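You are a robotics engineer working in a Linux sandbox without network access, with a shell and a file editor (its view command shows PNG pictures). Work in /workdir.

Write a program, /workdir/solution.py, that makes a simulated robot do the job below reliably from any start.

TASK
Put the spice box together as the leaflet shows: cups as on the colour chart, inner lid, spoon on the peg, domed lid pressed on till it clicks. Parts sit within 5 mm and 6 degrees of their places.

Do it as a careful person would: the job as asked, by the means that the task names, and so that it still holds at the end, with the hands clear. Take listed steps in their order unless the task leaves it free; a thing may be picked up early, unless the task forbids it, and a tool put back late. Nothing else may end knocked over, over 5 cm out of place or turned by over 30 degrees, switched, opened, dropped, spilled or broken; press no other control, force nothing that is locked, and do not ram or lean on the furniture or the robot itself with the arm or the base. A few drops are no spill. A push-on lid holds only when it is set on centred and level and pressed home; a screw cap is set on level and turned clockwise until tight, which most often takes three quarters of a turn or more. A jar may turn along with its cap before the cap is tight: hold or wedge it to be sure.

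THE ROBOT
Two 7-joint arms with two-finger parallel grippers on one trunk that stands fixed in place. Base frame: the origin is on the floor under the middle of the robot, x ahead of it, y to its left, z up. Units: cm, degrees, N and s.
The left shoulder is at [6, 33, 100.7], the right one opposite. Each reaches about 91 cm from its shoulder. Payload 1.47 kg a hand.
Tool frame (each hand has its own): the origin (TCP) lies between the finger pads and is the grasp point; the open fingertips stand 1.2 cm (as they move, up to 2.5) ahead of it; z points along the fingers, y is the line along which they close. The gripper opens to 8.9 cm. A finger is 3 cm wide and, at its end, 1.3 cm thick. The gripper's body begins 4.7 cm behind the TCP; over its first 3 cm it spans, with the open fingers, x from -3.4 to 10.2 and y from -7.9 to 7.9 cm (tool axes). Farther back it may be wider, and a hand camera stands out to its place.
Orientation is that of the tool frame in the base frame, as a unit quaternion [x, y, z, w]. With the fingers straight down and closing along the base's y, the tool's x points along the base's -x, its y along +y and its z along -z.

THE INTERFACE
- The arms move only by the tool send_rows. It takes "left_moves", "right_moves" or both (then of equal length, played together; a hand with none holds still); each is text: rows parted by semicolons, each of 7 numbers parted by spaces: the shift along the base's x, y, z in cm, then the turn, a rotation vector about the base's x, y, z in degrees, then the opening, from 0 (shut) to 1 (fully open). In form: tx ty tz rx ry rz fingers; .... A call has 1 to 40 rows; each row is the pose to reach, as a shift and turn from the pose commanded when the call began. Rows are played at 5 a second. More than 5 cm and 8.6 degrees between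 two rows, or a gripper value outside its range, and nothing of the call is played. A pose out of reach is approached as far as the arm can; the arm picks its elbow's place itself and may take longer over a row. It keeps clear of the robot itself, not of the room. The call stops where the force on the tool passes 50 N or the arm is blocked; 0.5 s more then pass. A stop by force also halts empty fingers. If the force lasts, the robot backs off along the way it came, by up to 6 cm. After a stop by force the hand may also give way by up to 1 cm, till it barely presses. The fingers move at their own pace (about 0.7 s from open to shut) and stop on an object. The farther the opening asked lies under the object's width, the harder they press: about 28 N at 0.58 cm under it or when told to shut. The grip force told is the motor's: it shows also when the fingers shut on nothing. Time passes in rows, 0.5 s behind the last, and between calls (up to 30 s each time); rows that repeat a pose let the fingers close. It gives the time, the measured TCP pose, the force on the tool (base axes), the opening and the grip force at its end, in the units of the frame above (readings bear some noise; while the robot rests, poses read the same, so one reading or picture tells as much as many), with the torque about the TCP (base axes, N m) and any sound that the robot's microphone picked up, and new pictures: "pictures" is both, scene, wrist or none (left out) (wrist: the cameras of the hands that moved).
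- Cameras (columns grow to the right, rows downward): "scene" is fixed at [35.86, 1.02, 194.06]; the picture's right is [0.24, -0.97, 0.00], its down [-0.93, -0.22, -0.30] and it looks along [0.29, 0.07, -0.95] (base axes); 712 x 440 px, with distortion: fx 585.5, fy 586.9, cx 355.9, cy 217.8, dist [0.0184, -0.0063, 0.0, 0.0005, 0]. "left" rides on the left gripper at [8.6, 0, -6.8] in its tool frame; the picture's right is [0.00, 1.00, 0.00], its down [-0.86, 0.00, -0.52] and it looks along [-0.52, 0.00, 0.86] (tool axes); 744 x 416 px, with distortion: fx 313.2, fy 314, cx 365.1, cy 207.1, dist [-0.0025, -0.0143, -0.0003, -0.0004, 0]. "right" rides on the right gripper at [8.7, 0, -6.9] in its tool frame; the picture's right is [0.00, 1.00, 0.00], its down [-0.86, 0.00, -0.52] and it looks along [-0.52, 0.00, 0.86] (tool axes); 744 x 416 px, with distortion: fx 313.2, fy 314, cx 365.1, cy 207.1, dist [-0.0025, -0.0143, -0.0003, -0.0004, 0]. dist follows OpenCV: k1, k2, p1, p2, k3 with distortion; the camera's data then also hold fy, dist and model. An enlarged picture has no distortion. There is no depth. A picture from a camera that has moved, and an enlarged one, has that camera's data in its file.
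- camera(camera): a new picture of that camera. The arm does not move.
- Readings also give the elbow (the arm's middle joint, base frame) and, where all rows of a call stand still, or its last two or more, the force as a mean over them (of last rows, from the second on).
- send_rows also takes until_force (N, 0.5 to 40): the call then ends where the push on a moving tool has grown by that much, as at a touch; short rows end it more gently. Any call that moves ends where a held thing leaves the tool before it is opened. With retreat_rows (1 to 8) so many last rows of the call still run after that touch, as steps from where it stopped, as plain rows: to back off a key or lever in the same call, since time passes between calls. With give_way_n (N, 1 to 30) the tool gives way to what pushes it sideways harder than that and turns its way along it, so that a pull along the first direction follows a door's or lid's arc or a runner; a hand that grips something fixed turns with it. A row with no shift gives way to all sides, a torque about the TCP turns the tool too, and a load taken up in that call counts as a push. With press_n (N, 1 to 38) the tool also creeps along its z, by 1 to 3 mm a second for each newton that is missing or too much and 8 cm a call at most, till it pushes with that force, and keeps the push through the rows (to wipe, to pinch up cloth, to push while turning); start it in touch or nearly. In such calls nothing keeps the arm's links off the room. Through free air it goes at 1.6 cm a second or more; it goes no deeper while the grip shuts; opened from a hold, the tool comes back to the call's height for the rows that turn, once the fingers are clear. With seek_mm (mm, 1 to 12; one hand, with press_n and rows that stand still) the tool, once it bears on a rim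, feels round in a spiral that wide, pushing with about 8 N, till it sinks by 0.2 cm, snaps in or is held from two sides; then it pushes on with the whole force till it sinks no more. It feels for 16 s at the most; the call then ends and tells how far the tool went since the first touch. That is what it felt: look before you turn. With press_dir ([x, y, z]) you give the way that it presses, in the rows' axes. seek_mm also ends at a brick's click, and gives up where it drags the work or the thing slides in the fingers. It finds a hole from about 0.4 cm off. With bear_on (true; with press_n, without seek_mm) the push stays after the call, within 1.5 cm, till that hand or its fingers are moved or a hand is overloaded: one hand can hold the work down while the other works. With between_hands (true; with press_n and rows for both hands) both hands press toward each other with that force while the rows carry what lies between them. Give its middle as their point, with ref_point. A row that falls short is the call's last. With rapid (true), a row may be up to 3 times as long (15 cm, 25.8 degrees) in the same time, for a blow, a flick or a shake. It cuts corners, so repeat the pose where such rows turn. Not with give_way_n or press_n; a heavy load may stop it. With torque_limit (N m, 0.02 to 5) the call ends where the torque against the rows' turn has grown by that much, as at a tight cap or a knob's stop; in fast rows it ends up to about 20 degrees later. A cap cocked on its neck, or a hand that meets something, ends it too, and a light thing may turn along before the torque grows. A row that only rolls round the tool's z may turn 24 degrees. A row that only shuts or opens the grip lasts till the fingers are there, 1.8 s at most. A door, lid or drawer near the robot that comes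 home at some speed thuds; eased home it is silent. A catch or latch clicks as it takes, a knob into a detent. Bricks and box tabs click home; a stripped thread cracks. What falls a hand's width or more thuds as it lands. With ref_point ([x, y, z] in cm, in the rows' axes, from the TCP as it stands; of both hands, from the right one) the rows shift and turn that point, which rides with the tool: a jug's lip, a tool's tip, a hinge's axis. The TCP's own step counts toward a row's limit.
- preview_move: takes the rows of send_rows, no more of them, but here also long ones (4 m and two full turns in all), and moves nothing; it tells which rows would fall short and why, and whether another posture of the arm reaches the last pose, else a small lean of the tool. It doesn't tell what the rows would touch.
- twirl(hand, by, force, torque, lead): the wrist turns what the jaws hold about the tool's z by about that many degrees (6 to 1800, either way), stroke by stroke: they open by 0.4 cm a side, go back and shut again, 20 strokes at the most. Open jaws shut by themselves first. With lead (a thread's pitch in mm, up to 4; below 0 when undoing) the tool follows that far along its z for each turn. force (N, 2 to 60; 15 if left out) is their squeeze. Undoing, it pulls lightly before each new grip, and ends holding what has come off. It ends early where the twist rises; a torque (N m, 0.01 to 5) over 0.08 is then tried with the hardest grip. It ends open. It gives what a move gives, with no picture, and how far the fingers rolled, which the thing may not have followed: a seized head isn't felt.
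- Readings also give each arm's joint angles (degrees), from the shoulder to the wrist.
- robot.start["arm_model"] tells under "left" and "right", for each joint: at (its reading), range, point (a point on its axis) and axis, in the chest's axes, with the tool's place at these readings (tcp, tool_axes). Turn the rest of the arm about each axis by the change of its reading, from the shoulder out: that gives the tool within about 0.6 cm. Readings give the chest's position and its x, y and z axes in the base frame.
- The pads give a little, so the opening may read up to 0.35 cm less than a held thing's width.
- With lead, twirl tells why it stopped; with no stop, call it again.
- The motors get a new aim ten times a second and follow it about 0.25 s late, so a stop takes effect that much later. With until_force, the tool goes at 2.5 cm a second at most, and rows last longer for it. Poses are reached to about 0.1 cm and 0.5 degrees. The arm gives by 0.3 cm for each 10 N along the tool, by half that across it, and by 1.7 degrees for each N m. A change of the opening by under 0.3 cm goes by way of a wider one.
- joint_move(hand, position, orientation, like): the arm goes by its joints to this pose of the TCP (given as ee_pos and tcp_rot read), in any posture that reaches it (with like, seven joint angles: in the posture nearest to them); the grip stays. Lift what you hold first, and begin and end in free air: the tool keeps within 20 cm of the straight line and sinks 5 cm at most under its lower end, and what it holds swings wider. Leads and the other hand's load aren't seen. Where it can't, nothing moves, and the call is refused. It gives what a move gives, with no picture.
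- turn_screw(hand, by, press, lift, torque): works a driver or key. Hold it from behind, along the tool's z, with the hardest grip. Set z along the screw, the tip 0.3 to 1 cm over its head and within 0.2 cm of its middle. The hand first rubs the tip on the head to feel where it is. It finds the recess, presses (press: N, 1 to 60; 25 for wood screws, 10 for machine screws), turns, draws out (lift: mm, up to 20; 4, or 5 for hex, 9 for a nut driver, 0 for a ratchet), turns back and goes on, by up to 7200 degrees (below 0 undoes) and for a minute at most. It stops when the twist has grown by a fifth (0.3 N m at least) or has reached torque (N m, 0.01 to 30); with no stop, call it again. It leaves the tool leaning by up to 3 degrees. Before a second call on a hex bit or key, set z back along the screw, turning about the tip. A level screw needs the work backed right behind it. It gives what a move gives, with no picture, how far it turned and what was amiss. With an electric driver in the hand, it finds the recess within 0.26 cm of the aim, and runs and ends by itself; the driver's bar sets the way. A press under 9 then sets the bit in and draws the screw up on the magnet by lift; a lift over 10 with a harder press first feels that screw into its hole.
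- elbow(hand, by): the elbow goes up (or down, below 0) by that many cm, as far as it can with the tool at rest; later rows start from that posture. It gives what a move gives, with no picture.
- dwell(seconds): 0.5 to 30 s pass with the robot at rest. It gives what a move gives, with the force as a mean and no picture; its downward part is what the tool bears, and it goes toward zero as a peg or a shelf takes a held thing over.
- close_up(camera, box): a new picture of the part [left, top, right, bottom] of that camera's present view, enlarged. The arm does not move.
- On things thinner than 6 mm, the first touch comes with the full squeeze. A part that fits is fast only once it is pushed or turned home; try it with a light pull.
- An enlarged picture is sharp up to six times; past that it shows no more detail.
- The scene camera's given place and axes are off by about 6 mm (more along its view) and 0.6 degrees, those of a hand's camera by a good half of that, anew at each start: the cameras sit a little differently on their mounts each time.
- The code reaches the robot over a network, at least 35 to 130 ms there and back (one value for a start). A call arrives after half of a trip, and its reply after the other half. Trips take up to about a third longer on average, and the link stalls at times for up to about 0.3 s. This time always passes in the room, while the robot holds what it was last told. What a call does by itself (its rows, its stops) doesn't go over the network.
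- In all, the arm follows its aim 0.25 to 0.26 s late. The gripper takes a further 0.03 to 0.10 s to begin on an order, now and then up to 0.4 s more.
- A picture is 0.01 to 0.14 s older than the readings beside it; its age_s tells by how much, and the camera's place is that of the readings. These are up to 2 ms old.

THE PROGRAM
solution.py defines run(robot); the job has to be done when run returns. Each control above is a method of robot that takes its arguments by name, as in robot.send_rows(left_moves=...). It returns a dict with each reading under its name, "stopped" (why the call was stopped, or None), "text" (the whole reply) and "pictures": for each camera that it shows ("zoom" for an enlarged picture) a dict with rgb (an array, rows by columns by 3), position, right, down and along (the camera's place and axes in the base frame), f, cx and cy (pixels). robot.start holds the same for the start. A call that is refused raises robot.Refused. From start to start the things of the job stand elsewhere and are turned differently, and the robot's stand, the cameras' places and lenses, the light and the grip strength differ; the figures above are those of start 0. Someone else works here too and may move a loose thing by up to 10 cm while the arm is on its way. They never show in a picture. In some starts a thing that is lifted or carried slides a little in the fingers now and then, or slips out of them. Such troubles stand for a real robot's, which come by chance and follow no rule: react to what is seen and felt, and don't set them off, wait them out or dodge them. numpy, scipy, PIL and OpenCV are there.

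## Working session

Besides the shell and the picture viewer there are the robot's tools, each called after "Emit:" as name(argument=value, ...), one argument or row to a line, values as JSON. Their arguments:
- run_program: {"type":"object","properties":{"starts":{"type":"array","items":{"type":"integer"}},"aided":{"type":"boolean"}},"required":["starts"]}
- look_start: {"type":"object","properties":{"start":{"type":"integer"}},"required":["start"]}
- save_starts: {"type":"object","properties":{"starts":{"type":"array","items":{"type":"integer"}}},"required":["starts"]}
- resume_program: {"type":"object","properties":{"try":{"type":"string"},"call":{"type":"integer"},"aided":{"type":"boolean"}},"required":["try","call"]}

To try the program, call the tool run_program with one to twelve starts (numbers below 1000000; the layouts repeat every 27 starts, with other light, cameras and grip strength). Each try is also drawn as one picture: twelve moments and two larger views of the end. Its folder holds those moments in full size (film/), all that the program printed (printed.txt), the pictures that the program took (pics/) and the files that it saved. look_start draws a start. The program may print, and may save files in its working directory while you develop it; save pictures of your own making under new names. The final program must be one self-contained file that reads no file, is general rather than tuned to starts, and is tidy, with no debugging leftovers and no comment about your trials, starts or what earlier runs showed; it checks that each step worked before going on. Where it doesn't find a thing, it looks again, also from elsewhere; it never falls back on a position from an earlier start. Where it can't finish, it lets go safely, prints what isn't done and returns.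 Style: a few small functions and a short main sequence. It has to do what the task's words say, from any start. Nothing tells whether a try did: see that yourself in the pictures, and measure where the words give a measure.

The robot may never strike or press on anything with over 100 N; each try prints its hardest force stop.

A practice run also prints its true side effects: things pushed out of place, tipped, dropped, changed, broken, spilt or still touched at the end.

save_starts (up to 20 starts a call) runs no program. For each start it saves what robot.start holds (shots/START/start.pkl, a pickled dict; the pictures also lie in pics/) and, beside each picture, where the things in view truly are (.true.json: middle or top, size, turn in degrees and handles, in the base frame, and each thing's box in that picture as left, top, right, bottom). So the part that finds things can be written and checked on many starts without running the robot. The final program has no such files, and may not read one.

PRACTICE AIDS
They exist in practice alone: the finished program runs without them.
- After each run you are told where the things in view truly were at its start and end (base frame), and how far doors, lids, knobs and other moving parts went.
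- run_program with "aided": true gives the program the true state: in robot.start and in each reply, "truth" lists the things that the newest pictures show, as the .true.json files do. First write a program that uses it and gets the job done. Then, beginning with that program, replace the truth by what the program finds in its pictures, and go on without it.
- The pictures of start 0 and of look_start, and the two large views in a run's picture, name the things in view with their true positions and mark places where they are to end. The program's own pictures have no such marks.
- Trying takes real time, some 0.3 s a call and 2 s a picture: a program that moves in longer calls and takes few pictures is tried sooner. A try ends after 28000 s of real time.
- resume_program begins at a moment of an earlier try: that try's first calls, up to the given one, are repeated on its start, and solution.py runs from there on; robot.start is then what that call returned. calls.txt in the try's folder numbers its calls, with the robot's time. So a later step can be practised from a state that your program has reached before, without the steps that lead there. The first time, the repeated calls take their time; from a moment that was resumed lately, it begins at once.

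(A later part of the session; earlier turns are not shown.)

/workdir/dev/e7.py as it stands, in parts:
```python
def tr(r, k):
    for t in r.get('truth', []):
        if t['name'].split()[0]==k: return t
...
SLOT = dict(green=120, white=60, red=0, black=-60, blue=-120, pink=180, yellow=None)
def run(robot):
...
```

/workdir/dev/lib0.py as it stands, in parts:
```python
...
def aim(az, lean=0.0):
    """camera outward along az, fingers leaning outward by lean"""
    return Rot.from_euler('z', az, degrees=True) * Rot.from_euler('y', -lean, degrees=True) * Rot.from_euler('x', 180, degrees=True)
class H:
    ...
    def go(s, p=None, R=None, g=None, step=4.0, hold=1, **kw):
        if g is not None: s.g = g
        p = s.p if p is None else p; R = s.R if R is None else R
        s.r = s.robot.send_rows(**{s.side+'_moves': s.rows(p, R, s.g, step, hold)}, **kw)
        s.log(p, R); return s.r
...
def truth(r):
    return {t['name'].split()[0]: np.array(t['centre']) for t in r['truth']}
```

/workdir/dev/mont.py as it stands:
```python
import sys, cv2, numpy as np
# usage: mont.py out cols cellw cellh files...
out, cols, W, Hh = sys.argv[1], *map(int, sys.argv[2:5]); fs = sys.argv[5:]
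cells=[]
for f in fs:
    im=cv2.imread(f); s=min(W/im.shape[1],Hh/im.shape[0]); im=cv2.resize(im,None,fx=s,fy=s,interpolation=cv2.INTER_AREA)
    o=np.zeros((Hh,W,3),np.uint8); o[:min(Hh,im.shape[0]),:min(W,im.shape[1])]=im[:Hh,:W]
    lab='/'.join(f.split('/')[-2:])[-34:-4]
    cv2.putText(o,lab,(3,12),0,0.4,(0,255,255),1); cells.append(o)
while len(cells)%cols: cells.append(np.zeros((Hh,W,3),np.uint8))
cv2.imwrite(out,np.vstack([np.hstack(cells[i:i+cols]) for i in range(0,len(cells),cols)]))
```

```bash
cd /workdir; ls; ls dev runs; cat dev/lib0.py; cat dev/e7.py; du -sh runs/*; df -h /workdir | tail -1
```

```text
dev
pics
runs
shots
solution.py
start0
dev:
c1.py
e1.py
e2.py
e3.py
e4.py
e5.py
e6.py
e7.py
lib0.py
mont.py

runs:
003_start24
004_start24
005_start24
006_start9
007_start3
008_start24
009_start24
010_start24
011_start24
import numpy as np, cv2, pickle
from scipy.spatial.transform import Rotation as Rot
SH = {'left': np.array([6,33,100.7]), 'right': np.array([6,-33,100.7])}
def aim(az, lean=0.0):
    """camera outward along az, fingers leaning outward by lean"""
    return Rot.from_euler('z', az, degrees=True) * Rot.from_euler('y', -lean, degrees=True) * Rot.from_euler('x', 180, degrees=True)
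class H:
    def __init__(s, robot, side):
        s.robot, s.side = robot, side; s.r = robot.start; s.g = 1.0
    @property
    def p(s): return np.array(s.r[s.side+'_ee_pos'])
    @property
    def R(s): return Rot.from_quat(s.r[s.side+'_tcp_rot'])
    def az(s, p): d = np.array(p)-SH[s.side]; return np.degrees(np.arctan2(d[1], d[0]))
    def rows(s, p, R, g, step=4.0, hold=0):
        d = np.array(p, float)-s.p; w = (R*s.R.inv()).as_rotvec(degrees=True)
        n = max(1, int(np.ceil(max(np.linalg.norm(d)/step, np.linalg.norm(w)/8))))
        ts = list(np.arange(1, n+1)/n)+[1]*hold
        return '; '.join(' '.join('%.3f' % v for v in [*(d*t), *(w*t), g]) for t in ts)
    def go(s, p=None, R=None, g=None, step=4.0, hold=1, **kw):
        if g is not None: s.g = g
        p = s.p if p is None else p; R = s.R if R is None else R
        s.r = s.robot.send_rows(**{s.side+'_moves': s.rows(p, R, s.g, step, hold)}, **kw)
        s.log(p, R); return s.r
    def log(s, p, R):
        r = s.r; k = s.side
        print('t%.1f' % r['time'], k, 'to', np.round(p,2), 'err', np.round(s.p-p,2), '%.2f' % np.degrees((R*s.R.inv()).magnitude()), 'w', r[k+'_gripper_width'], 'ff', r[k+'_finger_force'], 'F', r[k+'_contact_force'], 'q', r[k+'_joint angles'], r['stopped'] or '', r.get('sound',''))
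    def jm(s, p, R, like=None):
        kw = {} if like is None else {'like': like}
        s.r = s.robot.joint_move(hand=s.side, position=list(map(float,p)), orientation=list(map(float,R.as_quat())), **kw); s.log(p, R); return s.r
    def preview(s, p, R):
        d = np.array(p, float)-s.p; w = (R*s.R.inv()).as_rotvec(degrees=True)
        return s.robot.preview_move(**{s.side+'_moves': ' '.join('%.3f' % v for v in [*d, *w, s.g])})
def proj(c, P):
    P = np.atleast_2d(P)-c['position']; x = P@c['right']/(P@c['along']); y = P@c['down']/(P@c['along'])
    if 'dist' in c:
        k1,k2,p1,p2,k3 = c['dist']; r2 = x*x+y*y; k = 1+r2*(k1+r2*(k2+r2*k3))
        x, y = x*k+2*p1*x*y+p2*(r2+2*x*x), y*k+p1*(r2+2*y*y)+2*p2*x*y
    return np.c_[c['cx']+c['f']*x, c['cy']+c.get('fy',c['f'])*y]
SAVED = {}
def keep(name, pic, r=None):
    SAVED[name] = dict(pic, reading={k:v for k,v in (r or {}).items() if k not in ('pictures',)})
    cv2.imwrite(name+'.png', pic['rgb'][:,:,::-1]); pickle.dump(SAVED[name], open(name+'.pkl','wb'))
def shot(robot, cam, name, r=None):
    q = robot.camera(camera=cam); keep(name, q['pictures'][cam], r); return q['pictures'][cam]
def zoom(robot, cam, pic, P, rad, name, r=None):
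    u = proj(pic, P)[0]; h = pic['f']*rad/np.linalg.norm(np.array(P)-pic['position']); H_, W_ = pic['rgb'].shape[:2]
    box = [max(0,u[0]-h), max(0,u[1]-h), min(W_,u[0]+h), min(H_,u[1]+h)]
    q = robot.close_up(camera=cam, box=[int(b) for b in box]); keep(name, q['pictures']['zoom'], r); return q['pictures']['zoom']
def truth(r):
    return {t['name'].split()[0]: np.array(t['centre']) for t in r['truth']}
def tr(r, k):
    for t in r.get('truth', []):
        if t['name'].split()[0]==k: return t
def unit(a): return np.array([np.cos(np.radians(a)), np.sin(np.radians(a)), 0.0])
UP = np.array([0,0,1.0])
def stretch(h, p, R):
    z = R.apply([0,0,1]); w = p-24.7*z-SH[h.side]; al = w@z
    return np.hypot(np.sqrt(w@w-al*al)-7.6, al)
def settle(h, p, R=None):
    for i in range(5):
        if np.abs(h.p-p)[:2].max()<0.04 and abs(h.p[2]-p[2])<0.1: break
        h.go(p, R, hold=0)
N=[0]
def see(h, k, rad, P=None, tag=''):
    q = h.robot.camera(camera=h.side); t = tr(q,k); N[0]+=1; rd = dict(h.r, truth=q['truth'])
    keep('%02d_%s_%s'%(N[0],tag,k), q['pictures'][h.side], rd)
    if t is None: print('not seen', k); return P, None
    c = np.array(t['centre'])
    if rad:
        try: zoom(h.robot, h.side, q['pictures'][h.side], c, rad, '%02dz_%s_%s'%(N[0],tag,k), rd)
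        except Exception as e: print(e)
    print('   see', tag, k, t['centre'], 'tilt', t['tilt'], 'yaw', t['yaw'], t['foot_top_z'])
    return c, t
def pinch(az, lean, side, d):
    """TCP relative to the rim's centre"""
    th = np.radians(max(lean,0.1)); near, far = d*np.tan(th), min(d/np.tan(th), 3*np.cos(th)); half=(near+far)/2; w = 2.8-np.sqrt(2.5**2-half**2)
    return -d*UP+unit(az)*(near-half)+unit(az+90*side)*(2.6-w/2)-aim(az,lean).apply([-1.5,0,2.5])
SLOT = dict(green=120, white=60, red=0, black=-60, blue=-120, pink=180, yellow=None)
def run(robot):
    T = truth(robot.start); L, R = H(robot,'left'), H(robot,'right')
    L.log = R.log = lambda *a: None
    L.jm([58,33,96], aim(0,10), like=[0,3,0,117,0,50,0]); R.jm([58,-33,96], aim(0,10), like=[0,3,0,117,0,50,0])
    L.go([66,22,104], aim(-10,31)); q = robot.camera(camera='left'); T.update(truth(q)); keep('sl', q['pictures']['left'], dict(L.r, truth=q['truth']))
    B = T['round']
    todo = list(SLOT.items())
    while todo:
        k, phi = todo[0]
        P = T[k]; az = L.az(P); L.go(P+10*UP-4*unit(az), aim(az,25), g=0.22); P,_ = see(L,k,4,P,'hover')
        rim = P*[1,1,0]+77.4*UP; goal = B*[1,1,0]+77.8*UP+(0 if phi is None else 5.4*unit(phi)); d = 1.0 if phi is None else 1.8
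        if phi is None: turns = [L.az(goal)+90]
        else: turns = [phi+180+x for x in ((0,) if k=='pink' else range(-60 if k=='green' else 0,61,10))]
        opts = []
        for lean in range(0,49,3):
            for a in turns:
                for side in (1,-1):
                    a2 = (a-90*side+180)%360-180
                    if abs(a2-L.az(goal))<100 and stretch(L, goal+pinch(a2,lean,side,d)+6*UP, aim(a2,lean))<63.8 and max(stretch(L, rim+pinch(az,lean,side,d)+e*UP, aim(az,lean)) for e in (0,6))<63.8: opts.append((lean,abs(a2-L.az(goal)),a2,side))
        lean,_,a2,side = min(opts); print(k, 'lean', lean, 'az', az, a2, side)
        p = rim+pinch(az,lean,side,d); L.go(p+3*UP, aim(az,lean)); settle(L,p+3*UP); r = L.go(p, step=0.5, until_force=4); settle(L,p); r = L.go(g=0, hold=2); print('   grip', r['left_gripper_width'])
        L.go(p+6.3*UP, step=2)
        p = goal+pinch(a2,lean,side,d); Rr = aim(a2,lean); L.go(p+5.8*UP, Rr); c,t = see(L,k,4,None,'held'); B,_ = see(L,'round',9,B,'heldbox')
        if L.r['left_gripper_width']<0.15:
            print('LOST', L.r['stopped']); L.go([66,22,104], aim(-10,31), g=1); T.update(truth(robot.camera(camera='left'))); continue
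        todo.pop(0)
        goal = B*[1,1,0]+77.8*UP+(0 if phi is None else 5.4*unit(phi))
        p = goal+L.p-(c+1.7*UP); slack = np.zeros(3) if k in ('pink','yellow') else 0.3*unit(phi+210)
        settle(L,p+slack+4*UP,Rr); r = L.go(p+slack+(d+0.15 if phi is None else 0.25)*UP, Rr, step=0.4, until_force=3); print('   down', np.round(L.p-p,2), r['stopped'] and r['stopped'][:40], r['left_contact_force'])
        if phi is not None:
            settle(L,p+0.25*UP,Rr); r = L.go(p-0.3*UP, Rr, step=0.15, until_force=2); print('   floor', np.round(L.p-p,2), bool(r['stopped']), r['left_contact_force'])
        L.go(g=0.2, hold=2); L.go(L.p+5*UP, step=2); az = L.az(B); L.go(B+14*UP-5*unit(az), aim(az,28), g=1)
        c,t = see(L,k,0,None,'placed'); B,_ = see(L,'round',9,B,'placedbox'); print('   off', np.round(c-B,2), np.round(goal-B,2))
    L.go([58,33,96], aim(0,10))
    R.go([66,-18,104], aim(12,31)); q = robot.camera(camera='right'); T.update(truth(q)); keep('sr', q['pictures']['right'], dict(R.r, truth=q['truth']))
    del R.log
    def leanfor(*ps): return next(l for l in range(0,50,3) if all(stretch(R,p,aim(R.az(p) if a is None else a,l))<63.8 for p,a in ps))
    def low(lean): return 2.5*np.cos(np.radians(lean))+1.5*np.sin(np.radians(lean))
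    # inner lid
    P = T['brass']; az = R.az(P); R.go(P+12*UP-4*unit(az), aim(az,28), g=0.35); P,_ = see(R,'brass',9,P,'hover')
    lean = leanfor((P*[1,1,0]+83*UP,None),(B*[1,1,0]+83*UP,None)); off = lambda a: (0.5+low(lean))*UP-unit(a)*2.0*np.sin(np.radians(lean))*0.5
    p = P*[1,1,0]+74*UP+off(az); R.go(p+3*UP, aim(az,lean)); R.go(p, step=0.5, until_force=4); settle(R,p); R.go(g=0, hold=2); R.go(p+6.5*UP, step=2)
    a2 = R.az(B); p = B*[1,1,0]+77.8*UP+off(a2); R.go(p+2.9*UP, aim(a2,lean)); c,t = see(R,'brass',9,None,'held'); p[:2] += (B-c)[:2]; settle(R,p+2.5*UP)
    R.go(p-0.5*UP, step=0.3, until_force=4); R.go(g=0.35, hold=2); R.go(R.p+5*UP); R.go(B+12*UP-4*unit(a2), aim(a2,28), g=1); G,t = see(R,'brass',9,None,'placed'); see(R,'brass',2,None,'peg'); peg = t['foot_top_z'][1]
    # spoon
    P = T['spice']; az = R.az(P); R.go(P+10*UP-4*unit(az), aim(az,25), g=0.45); P,t = see(R,'spice',5,P,'hover'); yaw = t['yaw']; ring = P-2.7*unit(yaw)
    a2 = 75; lean = leanfor((G*[1,1,0]+84*UP,a2)); az = yaw+180-15
    off = lambda a: (0.15+low(lean))*UP-unit(a)*1.5*np.sin(np.radians(lean))*0.5
    p = ring*[1,1,0]+74*UP+off(az); R.go(p+3*UP, aim(az,lean)); R.go(p, step=0.5, until_force=4); settle(R,p); R.go(g=0, hold=2); R.go(p+6.8*UP, step=2)
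    p = G*[1,1,0]+peg*UP+off(a2); R.go(p+0.8*UP, aim(a2,lean)); c,t = see(R,'spice',5,None,'held'); p[:2] += (G-c+2.7*unit(t['yaw']))[:2]; settle(R,p+0.4*UP); see(R,'brass',2,None,'aligned')
    R.go(p-2.3*UP, step=0.15, until_force=3); R.go(g=0.42, hold=2); R.go(R.p+5*UP); az = R.az(B); R.go(B+12*UP-4*unit(az), aim(az,28), g=1); see(R,'spice',6,None,'placed')
    # dome
    P = T['domed']; az = R.az(P); R.go(P+14*UP-4*unit(az), aim(az,22), g=0.55); P,_ = see(R,'domed',10,P,'hover')
    lean = leanfor((B*[1,1,0]+87*UP,None)); off = lambda a: (3.5+low(lean))*UP-unit(a)*2.0*np.sin(np.radians(lean))*0.5
    p = P*[1,1,0]+74*UP+off(az); R.go(p+3*UP, aim(az,lean)); R.go(p, step=0.5, until_force=4); settle(R,p); R.go(g=0, hold=2); R.go(p+6.8*UP, step=2)
    a2 = R.az(B); p = B*[1,1,0]+79.2*UP+off(a2); R.go(p+1.6*UP, aim(a2,lean)); c,t = see(R,'domed',10,None,'held'); p[:2] += (B-c)[:2]; settle(R,p+0.6*UP)
    R.go(p-2*UP, step=0.2, until_force=4); see(R,'domed',0,None,'touch')
    for i in range(8):
        r = R.go(R.p-0.1*UP*(i+1), hold=2); print(r['text'].split('right_elbow')[1][30:300].replace('\n',' | '))
        if r.get('sound') or r['right_contact_force'][2]>35: break
    print([k for k in r]); see(R,'domed',0,None,'pressed')
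    r = R.go(R.p+1*UP, step=0.2, hold=3); see(R,'round',0,None,'pulled'); R.go(R.p-1*UP, step=0.2, until_force=6)
    R.go(g=0.55, hold=2); R.go(R.p+5*UP); R.go(B+18*UP-4*unit(a2), aim(a2,28)); see(R,'domed',10,None,'placed'); R.go([58,-33,96], aim(0,10))
15M	runs/003_start24
43M	runs/004_start24
24M	runs/005_start24
57M	runs/006_start9
52M	runs/007_start3
52M	runs/008_start24
42M	runs/009_start24
32M	runs/010_start24
6.3G	runs/011_start24
/dev/vda        252G  8.1G   74G  10% /
```

View /workdir/start0/pics/000_scene.png

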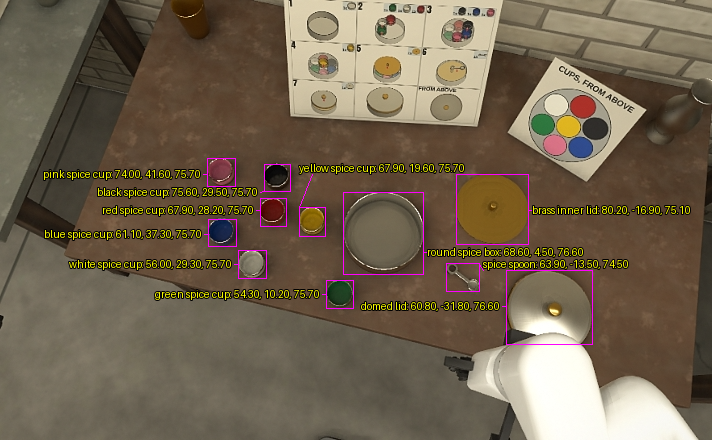

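```bash
cd /workdir; head -c 2500 runs/011_start24/printed.txt; echo; head -30 runs/011_start24/calls.txt | cut -c1-260; ls runs/011_start24 | head -20; ls runs/011_start24 | wc -l; ls runs/011_start24/pics | wc -l
python3 - <<'E'
import json,glob,numpy as np
for s in range(0,27):
    f=sorted(glob.glob(f'shots/{s}/pics/*scene*.true.json'))[0]
    d=json.load(open(f)); d=d if isinstance(d,list) else d.get('things',d)
    print(s,[(t['name'].split()[0],t['yaw']) for t in d if t['name'].split()[0] in('round','brass','domed','spice','green')], [t['name'] for t in d if 'cup' not in t['name']][4:])
E
```

```text
   see hover green [53.6, 15.0, 75.7] tilt 0 yaw -83.0 [74.0, 77.4]
green lean 0 az -20.714174844348715 -20 -1
   grip 0.84
   see held green [64.1, 8.8, 77.0] tilt 90 yaw -140.0 [73.5, 80.5]
   see heldbox round [66.5, 7.2, 76.6] tilt 0 yaw -89.0 [74.0, 79.2]
LOST None
   see hover green [64.1, 8.8, 77.0] tilt 90 yaw -140.0 [73.5, 80.5]
green lean 0 az -22.612862286193963 -20 -1
   grip 0.0
   see held green [66.1, 11.1, 76.9] tilt 90 yaw 59.0 [73.3, 80.6]
   see heldbox round [66.5, 7.2, 76.6] tilt 0 yaw -89.0 [74.0, 79.2]
LOST None
   see hover green [66.1, 11.1, 76.9] tilt 90 yaw 59.0 [73.3, 80.6]
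green lean 0 az -20.02137002597058 -20 -1
   grip 0.02
   see held green [67.5, 13.6, 76.9] tilt 90 yaw 71.0 [73.3, 80.6]
   see heldbox round [66.8, 8.4, 76.6] tilt 0 yaw -91.0 [74.0, 79.2]
LOST None
   see hover green [67.5, 13.6, 76.9] tilt 90 yaw 71.0 [73.3, 80.6]
green lean 0 az -17.50773172412767 -20 -1
   grip 0.01
   see held green [68.8, 16.3, 76.9] tilt 90 yaw -108.0 [73.3, 80.6]
   see heldbox round [67.3, 11.2, 76.6] tilt 0 yaw -93.0 [74.0, 79.2]
LOST None
   see hover green [68.8, 16.3, 76.9] tilt 90 yaw -108.0 [73.3, 80.6]
green lean 0 az -14.891660002064862 -20 -1
   grip 0.0
   see held green [69.9, 18.9, 77.0] tilt 90 yaw -108.0 [73.3, 80.6]
   see heldbox round [68.4, 13.9, 76.6] tilt 0 yaw -90.0 [74.0, 79.2]
LOST None
   see hover green [69.9, 18.9, 77.0] tilt 90 yaw -108.0 [73.3, 80.6]
green lean 0 az -12.443334207893246 -10 -1
   grip 0.01
   see held green [70.3, 20.8, 77.0] tilt 90 yaw 78.0 [74.0, 80.0]
   see heldbox round [69.4, 16.6, 76.6] tilt 0 yaw -85.0 [74.0, 79.2]
LOST None
   see hover green [70.3, 20.8, 77.0] tilt 90 yaw 78.0 [74.0, 80.0]
green lean 0 az -10.743345991530605 -10 -1
   grip 0.0
   see held green [71.1, 23.5, 77.0] tilt 90 yaw -101.0 [73.3, 80.6]
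   see heldbox round [70.1, 18.4, 76.6] tilt 0 yaw -81.0 [74.0, 79.2]
LOST None
   see hover green [71.1, 23.5, 77.0] tilt 90 yaw -101.0 [73.3, 80.6]
green lean 0 az -8.30253109267186 -10 -1
   grip 0.01
   see held green [70.9, 24.7, 77.0] tilt 90 yaw 84.0 [73.5, 80.5]
   see heldbox round [70.5, 21.1, 76.6] tilt 0 yaw -79.0 [74.0, 79.2]
LOST None
   see hover green [70.9, 24.7, 77.0] tilt 90 yaw 84.0 [73.5, 80.5]
green lean 0 az -7.287942297000102 -10 -1
   grip 0.01
   see held green [71.5, 27.5, 76.9] tilt 90 yaw 85.0 [73.3, 80.6]
   see heldbox round [70.8, 22.3, 76.6] tilt 0 yaw -78.0 [74.0, 79.2]
LOST None
   see hover green [71.5, 27.5, 76.9] tilt 90 yaw 85.0 [73
1 3.5 s joint_move
2 7.2 s joint_move
3 8.8 s send_rows
4 8.8 s camera
5 11.0 s send_rows
6 11.1 s camera
7 11.2 s close_up
8 12.9 s send_rows
9 13.6 s send_rows
10 15.8 s send_rows
11 16.5 s send_rows
12 17.3 s send_rows
13 18.6 s send_rows
14 20.2 s send_rows
15 21.6 s send_rows
16 21.7 s camera
17 21.8 s close_up
18 21.9 s camera
19 21.9 s close_up
20 23.9 s send_rows
21 24.0 s camera
22 25.9 s send_rows
23 26.0 s camera
24 26.1 s close_up
25 27.8 s send_rows
26 28.5 s send_rows
27 30.1 s send_rows
28 31.7 s send_rows
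29 32.4 s send_rows
30 33.2 s send_rows
01_hover_green.pkl
01_hover_green.png
01z_hover_green.pkl
01z_hover_green.png
02_held_green.pkl
02_held_green.png
02z_held_green.pkl
02z_held_green.png
03_heldbox_round.pkl
03_heldbox_round.png
03z_heldbox_round.pkl
03z_heldbox_round.png
04_hover_green.pkl
04_hover_green.png
04z_hover_green.pkl
04z_hover_green.png
05_held_green.pkl
05_held_green.png
05z_held_green.pkl
05z_held_green.png
8196
9560
0 [('round', -103.0), ('green', -86.0), ('brass', -95.0), ('spice', -116.0), ('domed', -90.0)] []
1 [('round', -80.0), ('green', -97.0), ('brass', -87.0), ('spice', -82.0), ('domed', -92.0)] []
2 [('round', -103.0), ('green', -89.0), ('brass', -70.0), ('spice', -80.0), ('domed', -83.0)] []
3 [('round', -109.0), ('green', -67.0), ('brass', -86.0), ('spice', -92.0), ('domed', -85.0)] []
4 [('round', -100.0), ('green', -67.0), ('brass', -89.0), ('spice', -58.0), ('domed', -87.0)] []
5 [('round', -111.0), ('green', -97.0), ('brass', -86.0), ('spice', -120.0), ('domed', -92.0)] []
6 [('round', -89.0), ('green', -90.0), ('brass', -89.0), ('spice', -57.0), ('domed', -87.0)] []
7 [('round', -70.0), ('green', -98.0), ('brass', -85.0), ('spice', -82.0), ('domed', -86.0)] []
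8 [('round', -88.0), ('green', -101.0), ('brass', -99.0), ('spice', -63.0), ('domed', -88.0)] []
9 [('round', -91.0), ('green', -95.0), ('brass', -75.0), ('spice', -71.0), ('domed', -91.0)] []
10 [('round', -97.0), ('green', -96.0), ('brass', -90.0), ('spice', -82.0), ('domed', -88.0)] []
11 [('round', -104.0), ('green', -89.0), ('brass', -92.0), ('spice', -117.0), ('domed', -94.0)] []
12 [('round', -80.0), ('green', -83.0), ('brass', -93.0), ('spice', -96.0), ('domed', -91.0)] []
13 [('round', -97.0), ('green', -115.0), ('brass', -83.0), ('spice', -90.0), ('domed', -88.0)] []
14 [('round', -95.0), ('green', -83.0), ('brass', -106.0), ('spice', -62.0), ('domed', -91.0)] []
15 [('round', -83.0), ('green', -109.0), ('brass', -99.0), ('spice', -97.0), ('domed', -89.0)] []
16 [('round', -67.0), ('green', -82.0), ('brass', -94.0), ('spice', -92.0), ('domed', -92.0)] []
17 [('round', -84.0), ('green', -87.0), ('brass', -93.0), ('spice', -111.0), ('domed', -89.0)] []
18 [('round', -93.0), ('green', -107.0), ('brass', -97.0), ('spice', -107.0), ('domed', -89.0)] []
19 [('round', -64.0), ('green', -60.0), ('brass', -90.0), ('spice', -88.0), ('domed', -94.0)] []
20 [('round', -79.0), ('green', -92.0), ('brass', -85.0), ('spice', -100.0), ('domed', -89.0)] []
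21 [('round', -90.0), ('green', -79.0), ('brass', -92.0), ('spice', -109.0), ('domed', -96.0)] []
22 [('round', -86.0), ('green', -79.0), ('brass', -90.0), ('spice', -97.0), ('domed', -89.0)] []
23 [('round', -107.0), ('green', -61.0), ('brass', -90.0), ('spice', -86.0), ('domed', -85.0)] []
24 [('round', -89.0), ('green', -83.0), ('brass', -97.0), ('spice', -123.0), ('domed', -91.0)] []
25 [('round', -99.0), ('green', -67.0), ('brass', -98.0), ('spice', -95.0), ('domed', -92.0)] []
26 [('round', -95.0), ('green', -59.0), ('brass', -111.0), ('spice', -105.0), ('domed', -90.0)] []
```

```bash
cd /workdir; mkdir -p keep011; cp runs/011_start24/0[1-5]*_* keep011/ ; cd runs/011_start24; find . -maxdepth 1 -name '*.pkl' -delete; find . -maxdepth 1 -name '[0-9]*_*.png' -delete; ls pics | tail -n +60 | sed 's|^|pics/|' | xargs rm -f; ls; du -sh .; cd /workdir
python3 - <<'E'
s=open('dev/e7.py').read()
s=s.replace("    todo = list(SLOT.items())\n    while todo:","    todo = list(SLOT.items())\n    for _ in range(8):\n        if not todo: break")
s=s.replace("print('LOST', L.r['stopped']); L.go([66,22,104], aim(-10,31), g=1); T.update(truth(robot.camera(camera='left'))); continue",
"print('LOST', L.r['stopped']); L.go([66,22,104], aim(-10,31), g=1); q = robot.camera(camera='left'); T.update(truth(q))\n            if tr(q,k)['tilt']>10: return\n            continue")
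s=s.replace("def run(robot):\n","def run(robot):\n    robot = Budget(robot, 420)\n")
open('dev/e7.py','w').write(s)
open('dev/lib0.py','a').write('''
class Budget:
    def __init__(s, robot, n): s.robot, s.n, s.start, s.Refused = robot, n, robot.start, robot.Refused
    def __getattr__(s, k):
        f = getattr(s.robot, k)
        def g(**kw):
            s.n -= 1
            if s.n < 0: raise RuntimeError('budget')
            return f(**kw)
        return g
''')
E
cat dev/lib0.py dev/e7.py > solution.py; python3 -c "import solution"; python3 dev/mont.py pics/m.png 2 744 416 keep011/01_hover_green.png keep011/02_held_green.png keep011/03z_heldbox_round.png keep011/04z_hover_green.png
```

```text
calls.txt
film
film.png
pics
printed.txt
sl.png
solution.py
17M	.
```

View /workdir/pics/m.png

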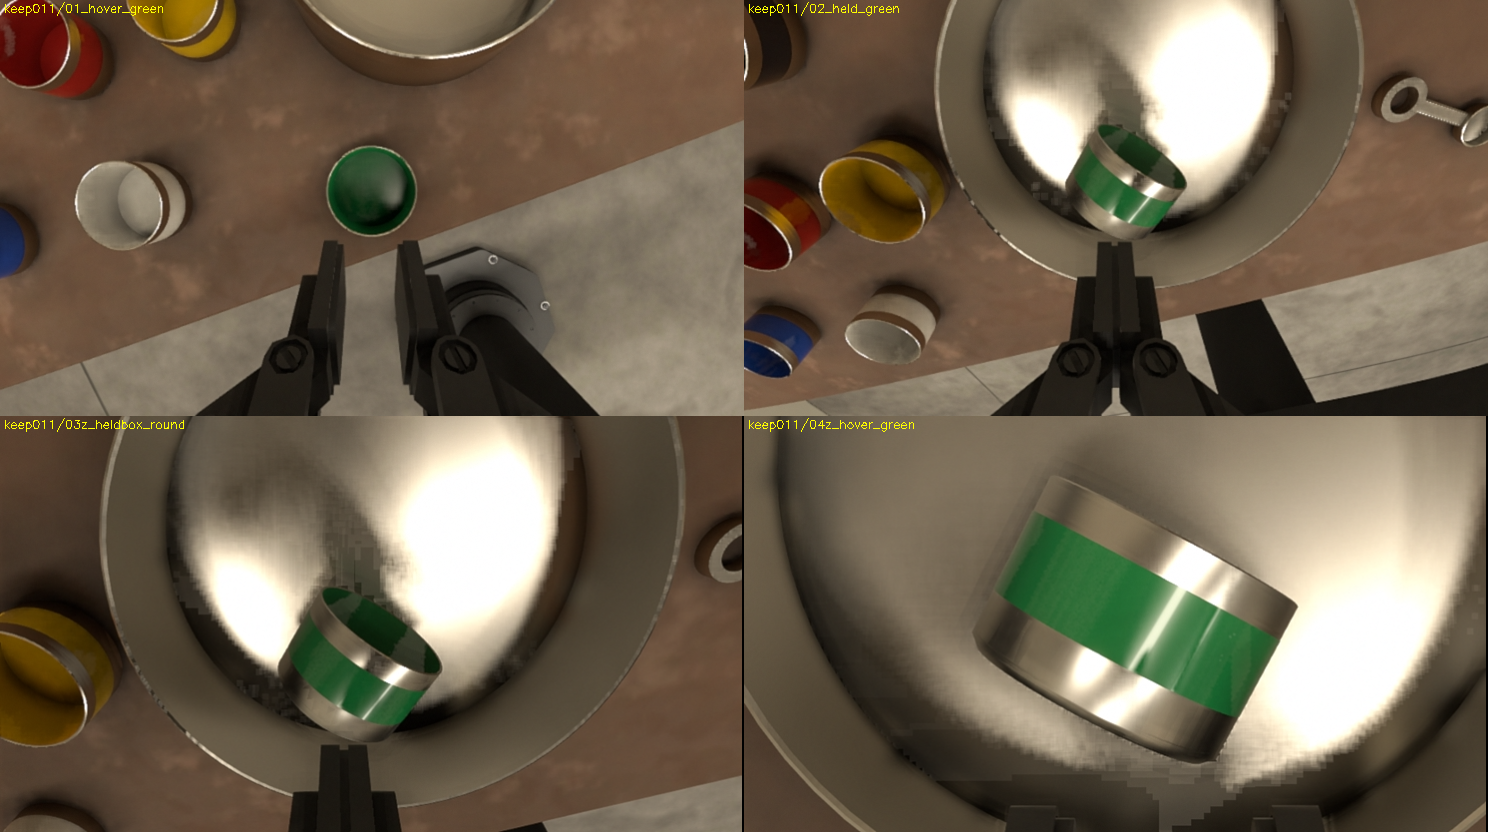

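Emit:
run_program(
  starts=[3],
  aided=true,
)

```text
start 3: the program ran to its end; ended at 339 s after 315 calls; force stops 0; side effects: none; picture: runs/012_start3/film.png
truly, at the start (base frame, cm): round spice box middle [70.1, 4.3, 76.6], turned -109.0 degrees; yellow spice cup middle [66.3, 19.4, 75.7], turned -97.0 degrees; red spice cup middle [70.0, 30.8, 75.7], turned -84.0 degrees; white spice cup middle [61.4, 29.6, 75.7], turned -103.0 degrees; green spice cup middle [57.0, 21.0, 75.7], turned -67.0 degrees; pink spice cup middle [68.4, 39.3, 75.7], turned -108.0 degrees; blue spice cup middle [55.4, 39.4, 75.7], turned -89.0 degrees; black spice cup middle [80.3, 23.7, 75.7], turned -62.0 degrees; brass inner lid middle [79.3, -16.6, 75.1], turned -86.0 degrees; spice spoon middle [54.8, -12.5, 74.5], turned -92.0 degrees; domed lid middle [60.8, -31.3, 76.6], turned -85.0 degrees
truly, at the end (base frame, cm): round spice box middle [70.1, 4.3, 76.6], turned -108.0 degrees; yellow spice cup middle [70.3, 4.6, 76.1], turned -110.0 degrees; red spice cup middle [75.5, 4.4, 76.1], turned -113.0 degrees; white spice cup middle [72.8, 9.0, 76.1], turned -130.0 degrees; green spice cup middle [67.3, 8.9, 76.1], turned -73.0 degrees; pink spice cup middle [64.8, 4.3, 76.1], turned 157.0 degrees; blue spice cup middle [67.5, -0.3, 76.1], turned -131.0 degrees; black spice cup middle [72.8, -0.3, 76.1], turned -24.0 degrees; brass inner lid middle [70.1, 4.5, 78.9], turned -69.0 degrees; spice spoon middle [70.2, 1.9, 78.6], turned -90.0 degrees; domed lid middle [70.1, 4.3, 80.8], turned -55.0 degrees; colour chart middle [97.9, -26.0, 82.9], turned -96.0 degrees
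l's z of: [190.0, -190.0] | chest position: [-0.01, 0.0, 100.69] | chest axes: [[1.0, 0.0, 0.0002], [0.0, 1.0, 0.0001], [-0.0002, -0.0001, 1.0]]
t325.8 right to [69.94  4.22 83.76] err [0.03 0.   0.57] 0.34 w 2.58 ff 27.4 F [-0.4, -4.5, 17.1] q [27.8, 57.2, 4.8, 53.8, -4.9, 59.1, 2.2]  
joints allow a turn about the tool's z of: [190.0, -190.0] | chest position: [-0.03, 0.0, 100.69] | chest axes: [[1.0, 0.0, 0.0004], [0.0, 1.0, 0.0001], [-0.0004, -0.0001, 1.0]] | heard: snap
t327.1 right to [69.97  4.22 83.53] err [0.08 0.06 0.2 ] 0.16 w 2.54 ff 27.9 F [1.2, -4.5, 19.6] q [27.8, 57.7, 4.8, 53.8, -5.0, 58.4, 2.2]  
t joints allow a turn about the tool's z of: [190.0, -190.0] | chest position: [-0.03, 0.0, 100.69] | chest axes: [[1.0, 0.0, 0.0005], [0.0, 1.0, 0.0001], [-0.0005, -0.0001, 1.0]]
['stopped', 'text', 'time', 'left_ee_pos', 'left_tcp_rot', 'left_contact_force', 'left_mean force', 'left_wrist_torque', 'left_gripper_width', 'left_finger_force', 'left_joint angles', 'left_elbow', 'right_ee_pos', 'right_tcp_rot', 'right_contact_force', 'right_mean force', 'right_wrist_torque', 'right_gripper_width', 'right_finger_force', 'right_joint angles', 'right_elbow', "right joints allow a turn about the tool's z of", 'chest position', 'chest axes', 'truth', 'pictures']
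   see pressed domed [70.2, 4.3, 80.8] tilt 0 yaw -55.0 [78.2, 83.5]
t329.5 right to [70.05  4.28 84.73] err [-0.04  0.   -1.  ] 0.20 w 2.54 ff 27.6 F [6.4, 0.0, 9.0] q [27.9, 57.8, 4.8, 53.6, -5.0, 58.7, 2.2]  
   see pulled round [70.1, 4.3, 76.6] tilt 0 yaw -108.0 [74.0, 79.2]
t331.1 right to [70.01  4.28 82.73] err [-0.01  0.    1.  ] 0.00 w 2.54 ff 27.5 F [1.0, 0.0, 1.6] q [27.8, 57.7, 4.8, 53.8, -5.0, 58.6, 2.2] stopped in row 4 (right hand): the force on the tool changed by as much as was asked; the commanded pose now lies on the row's line, as far along as the tool got 
t332.5 right to [70.    4.28 83.73] err [0.   0.   0.01] 0.00 w 4.87 ff 0.1 F [-0.4, -0.3, 0.0] q [27.8, 57.7, 4.8, 53.8, -5.0, 58.6, 2.2]  
t333.8 right to [70.    4.28 88.74] err [0.05 0.   0.01] 0.00 w 4.87 ff 0.1 F [0.2, -0.7, 0.6] q [28.0, 55.9, 5.0, 48.8, -4.8, 65.4, 1.9]  
t335.4 right to [66.74  2.29 94.6 ] err [-0.07  0.01 -0.08] 0.27 w 4.87 ff 0.0 F [0.5, -0.5, -1.3] q [25.4, 28.7, 5.7, 92.6, -4.9, 31.1, 3.2]  
   see placed domed [70.1, 4.3, 80.8] tilt 0 yaw -55.0 [78.2, 83.5]
t338.7 right to [ 58 -33  96] err [-0.02 -0.07  0.09] 0.27 w 4.87 ff 0.1 F [0.4, -0.2, 0.3] q [6.2, 2.9, -6.3, 117.6, 0.4, 49.4, -0.6]
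```

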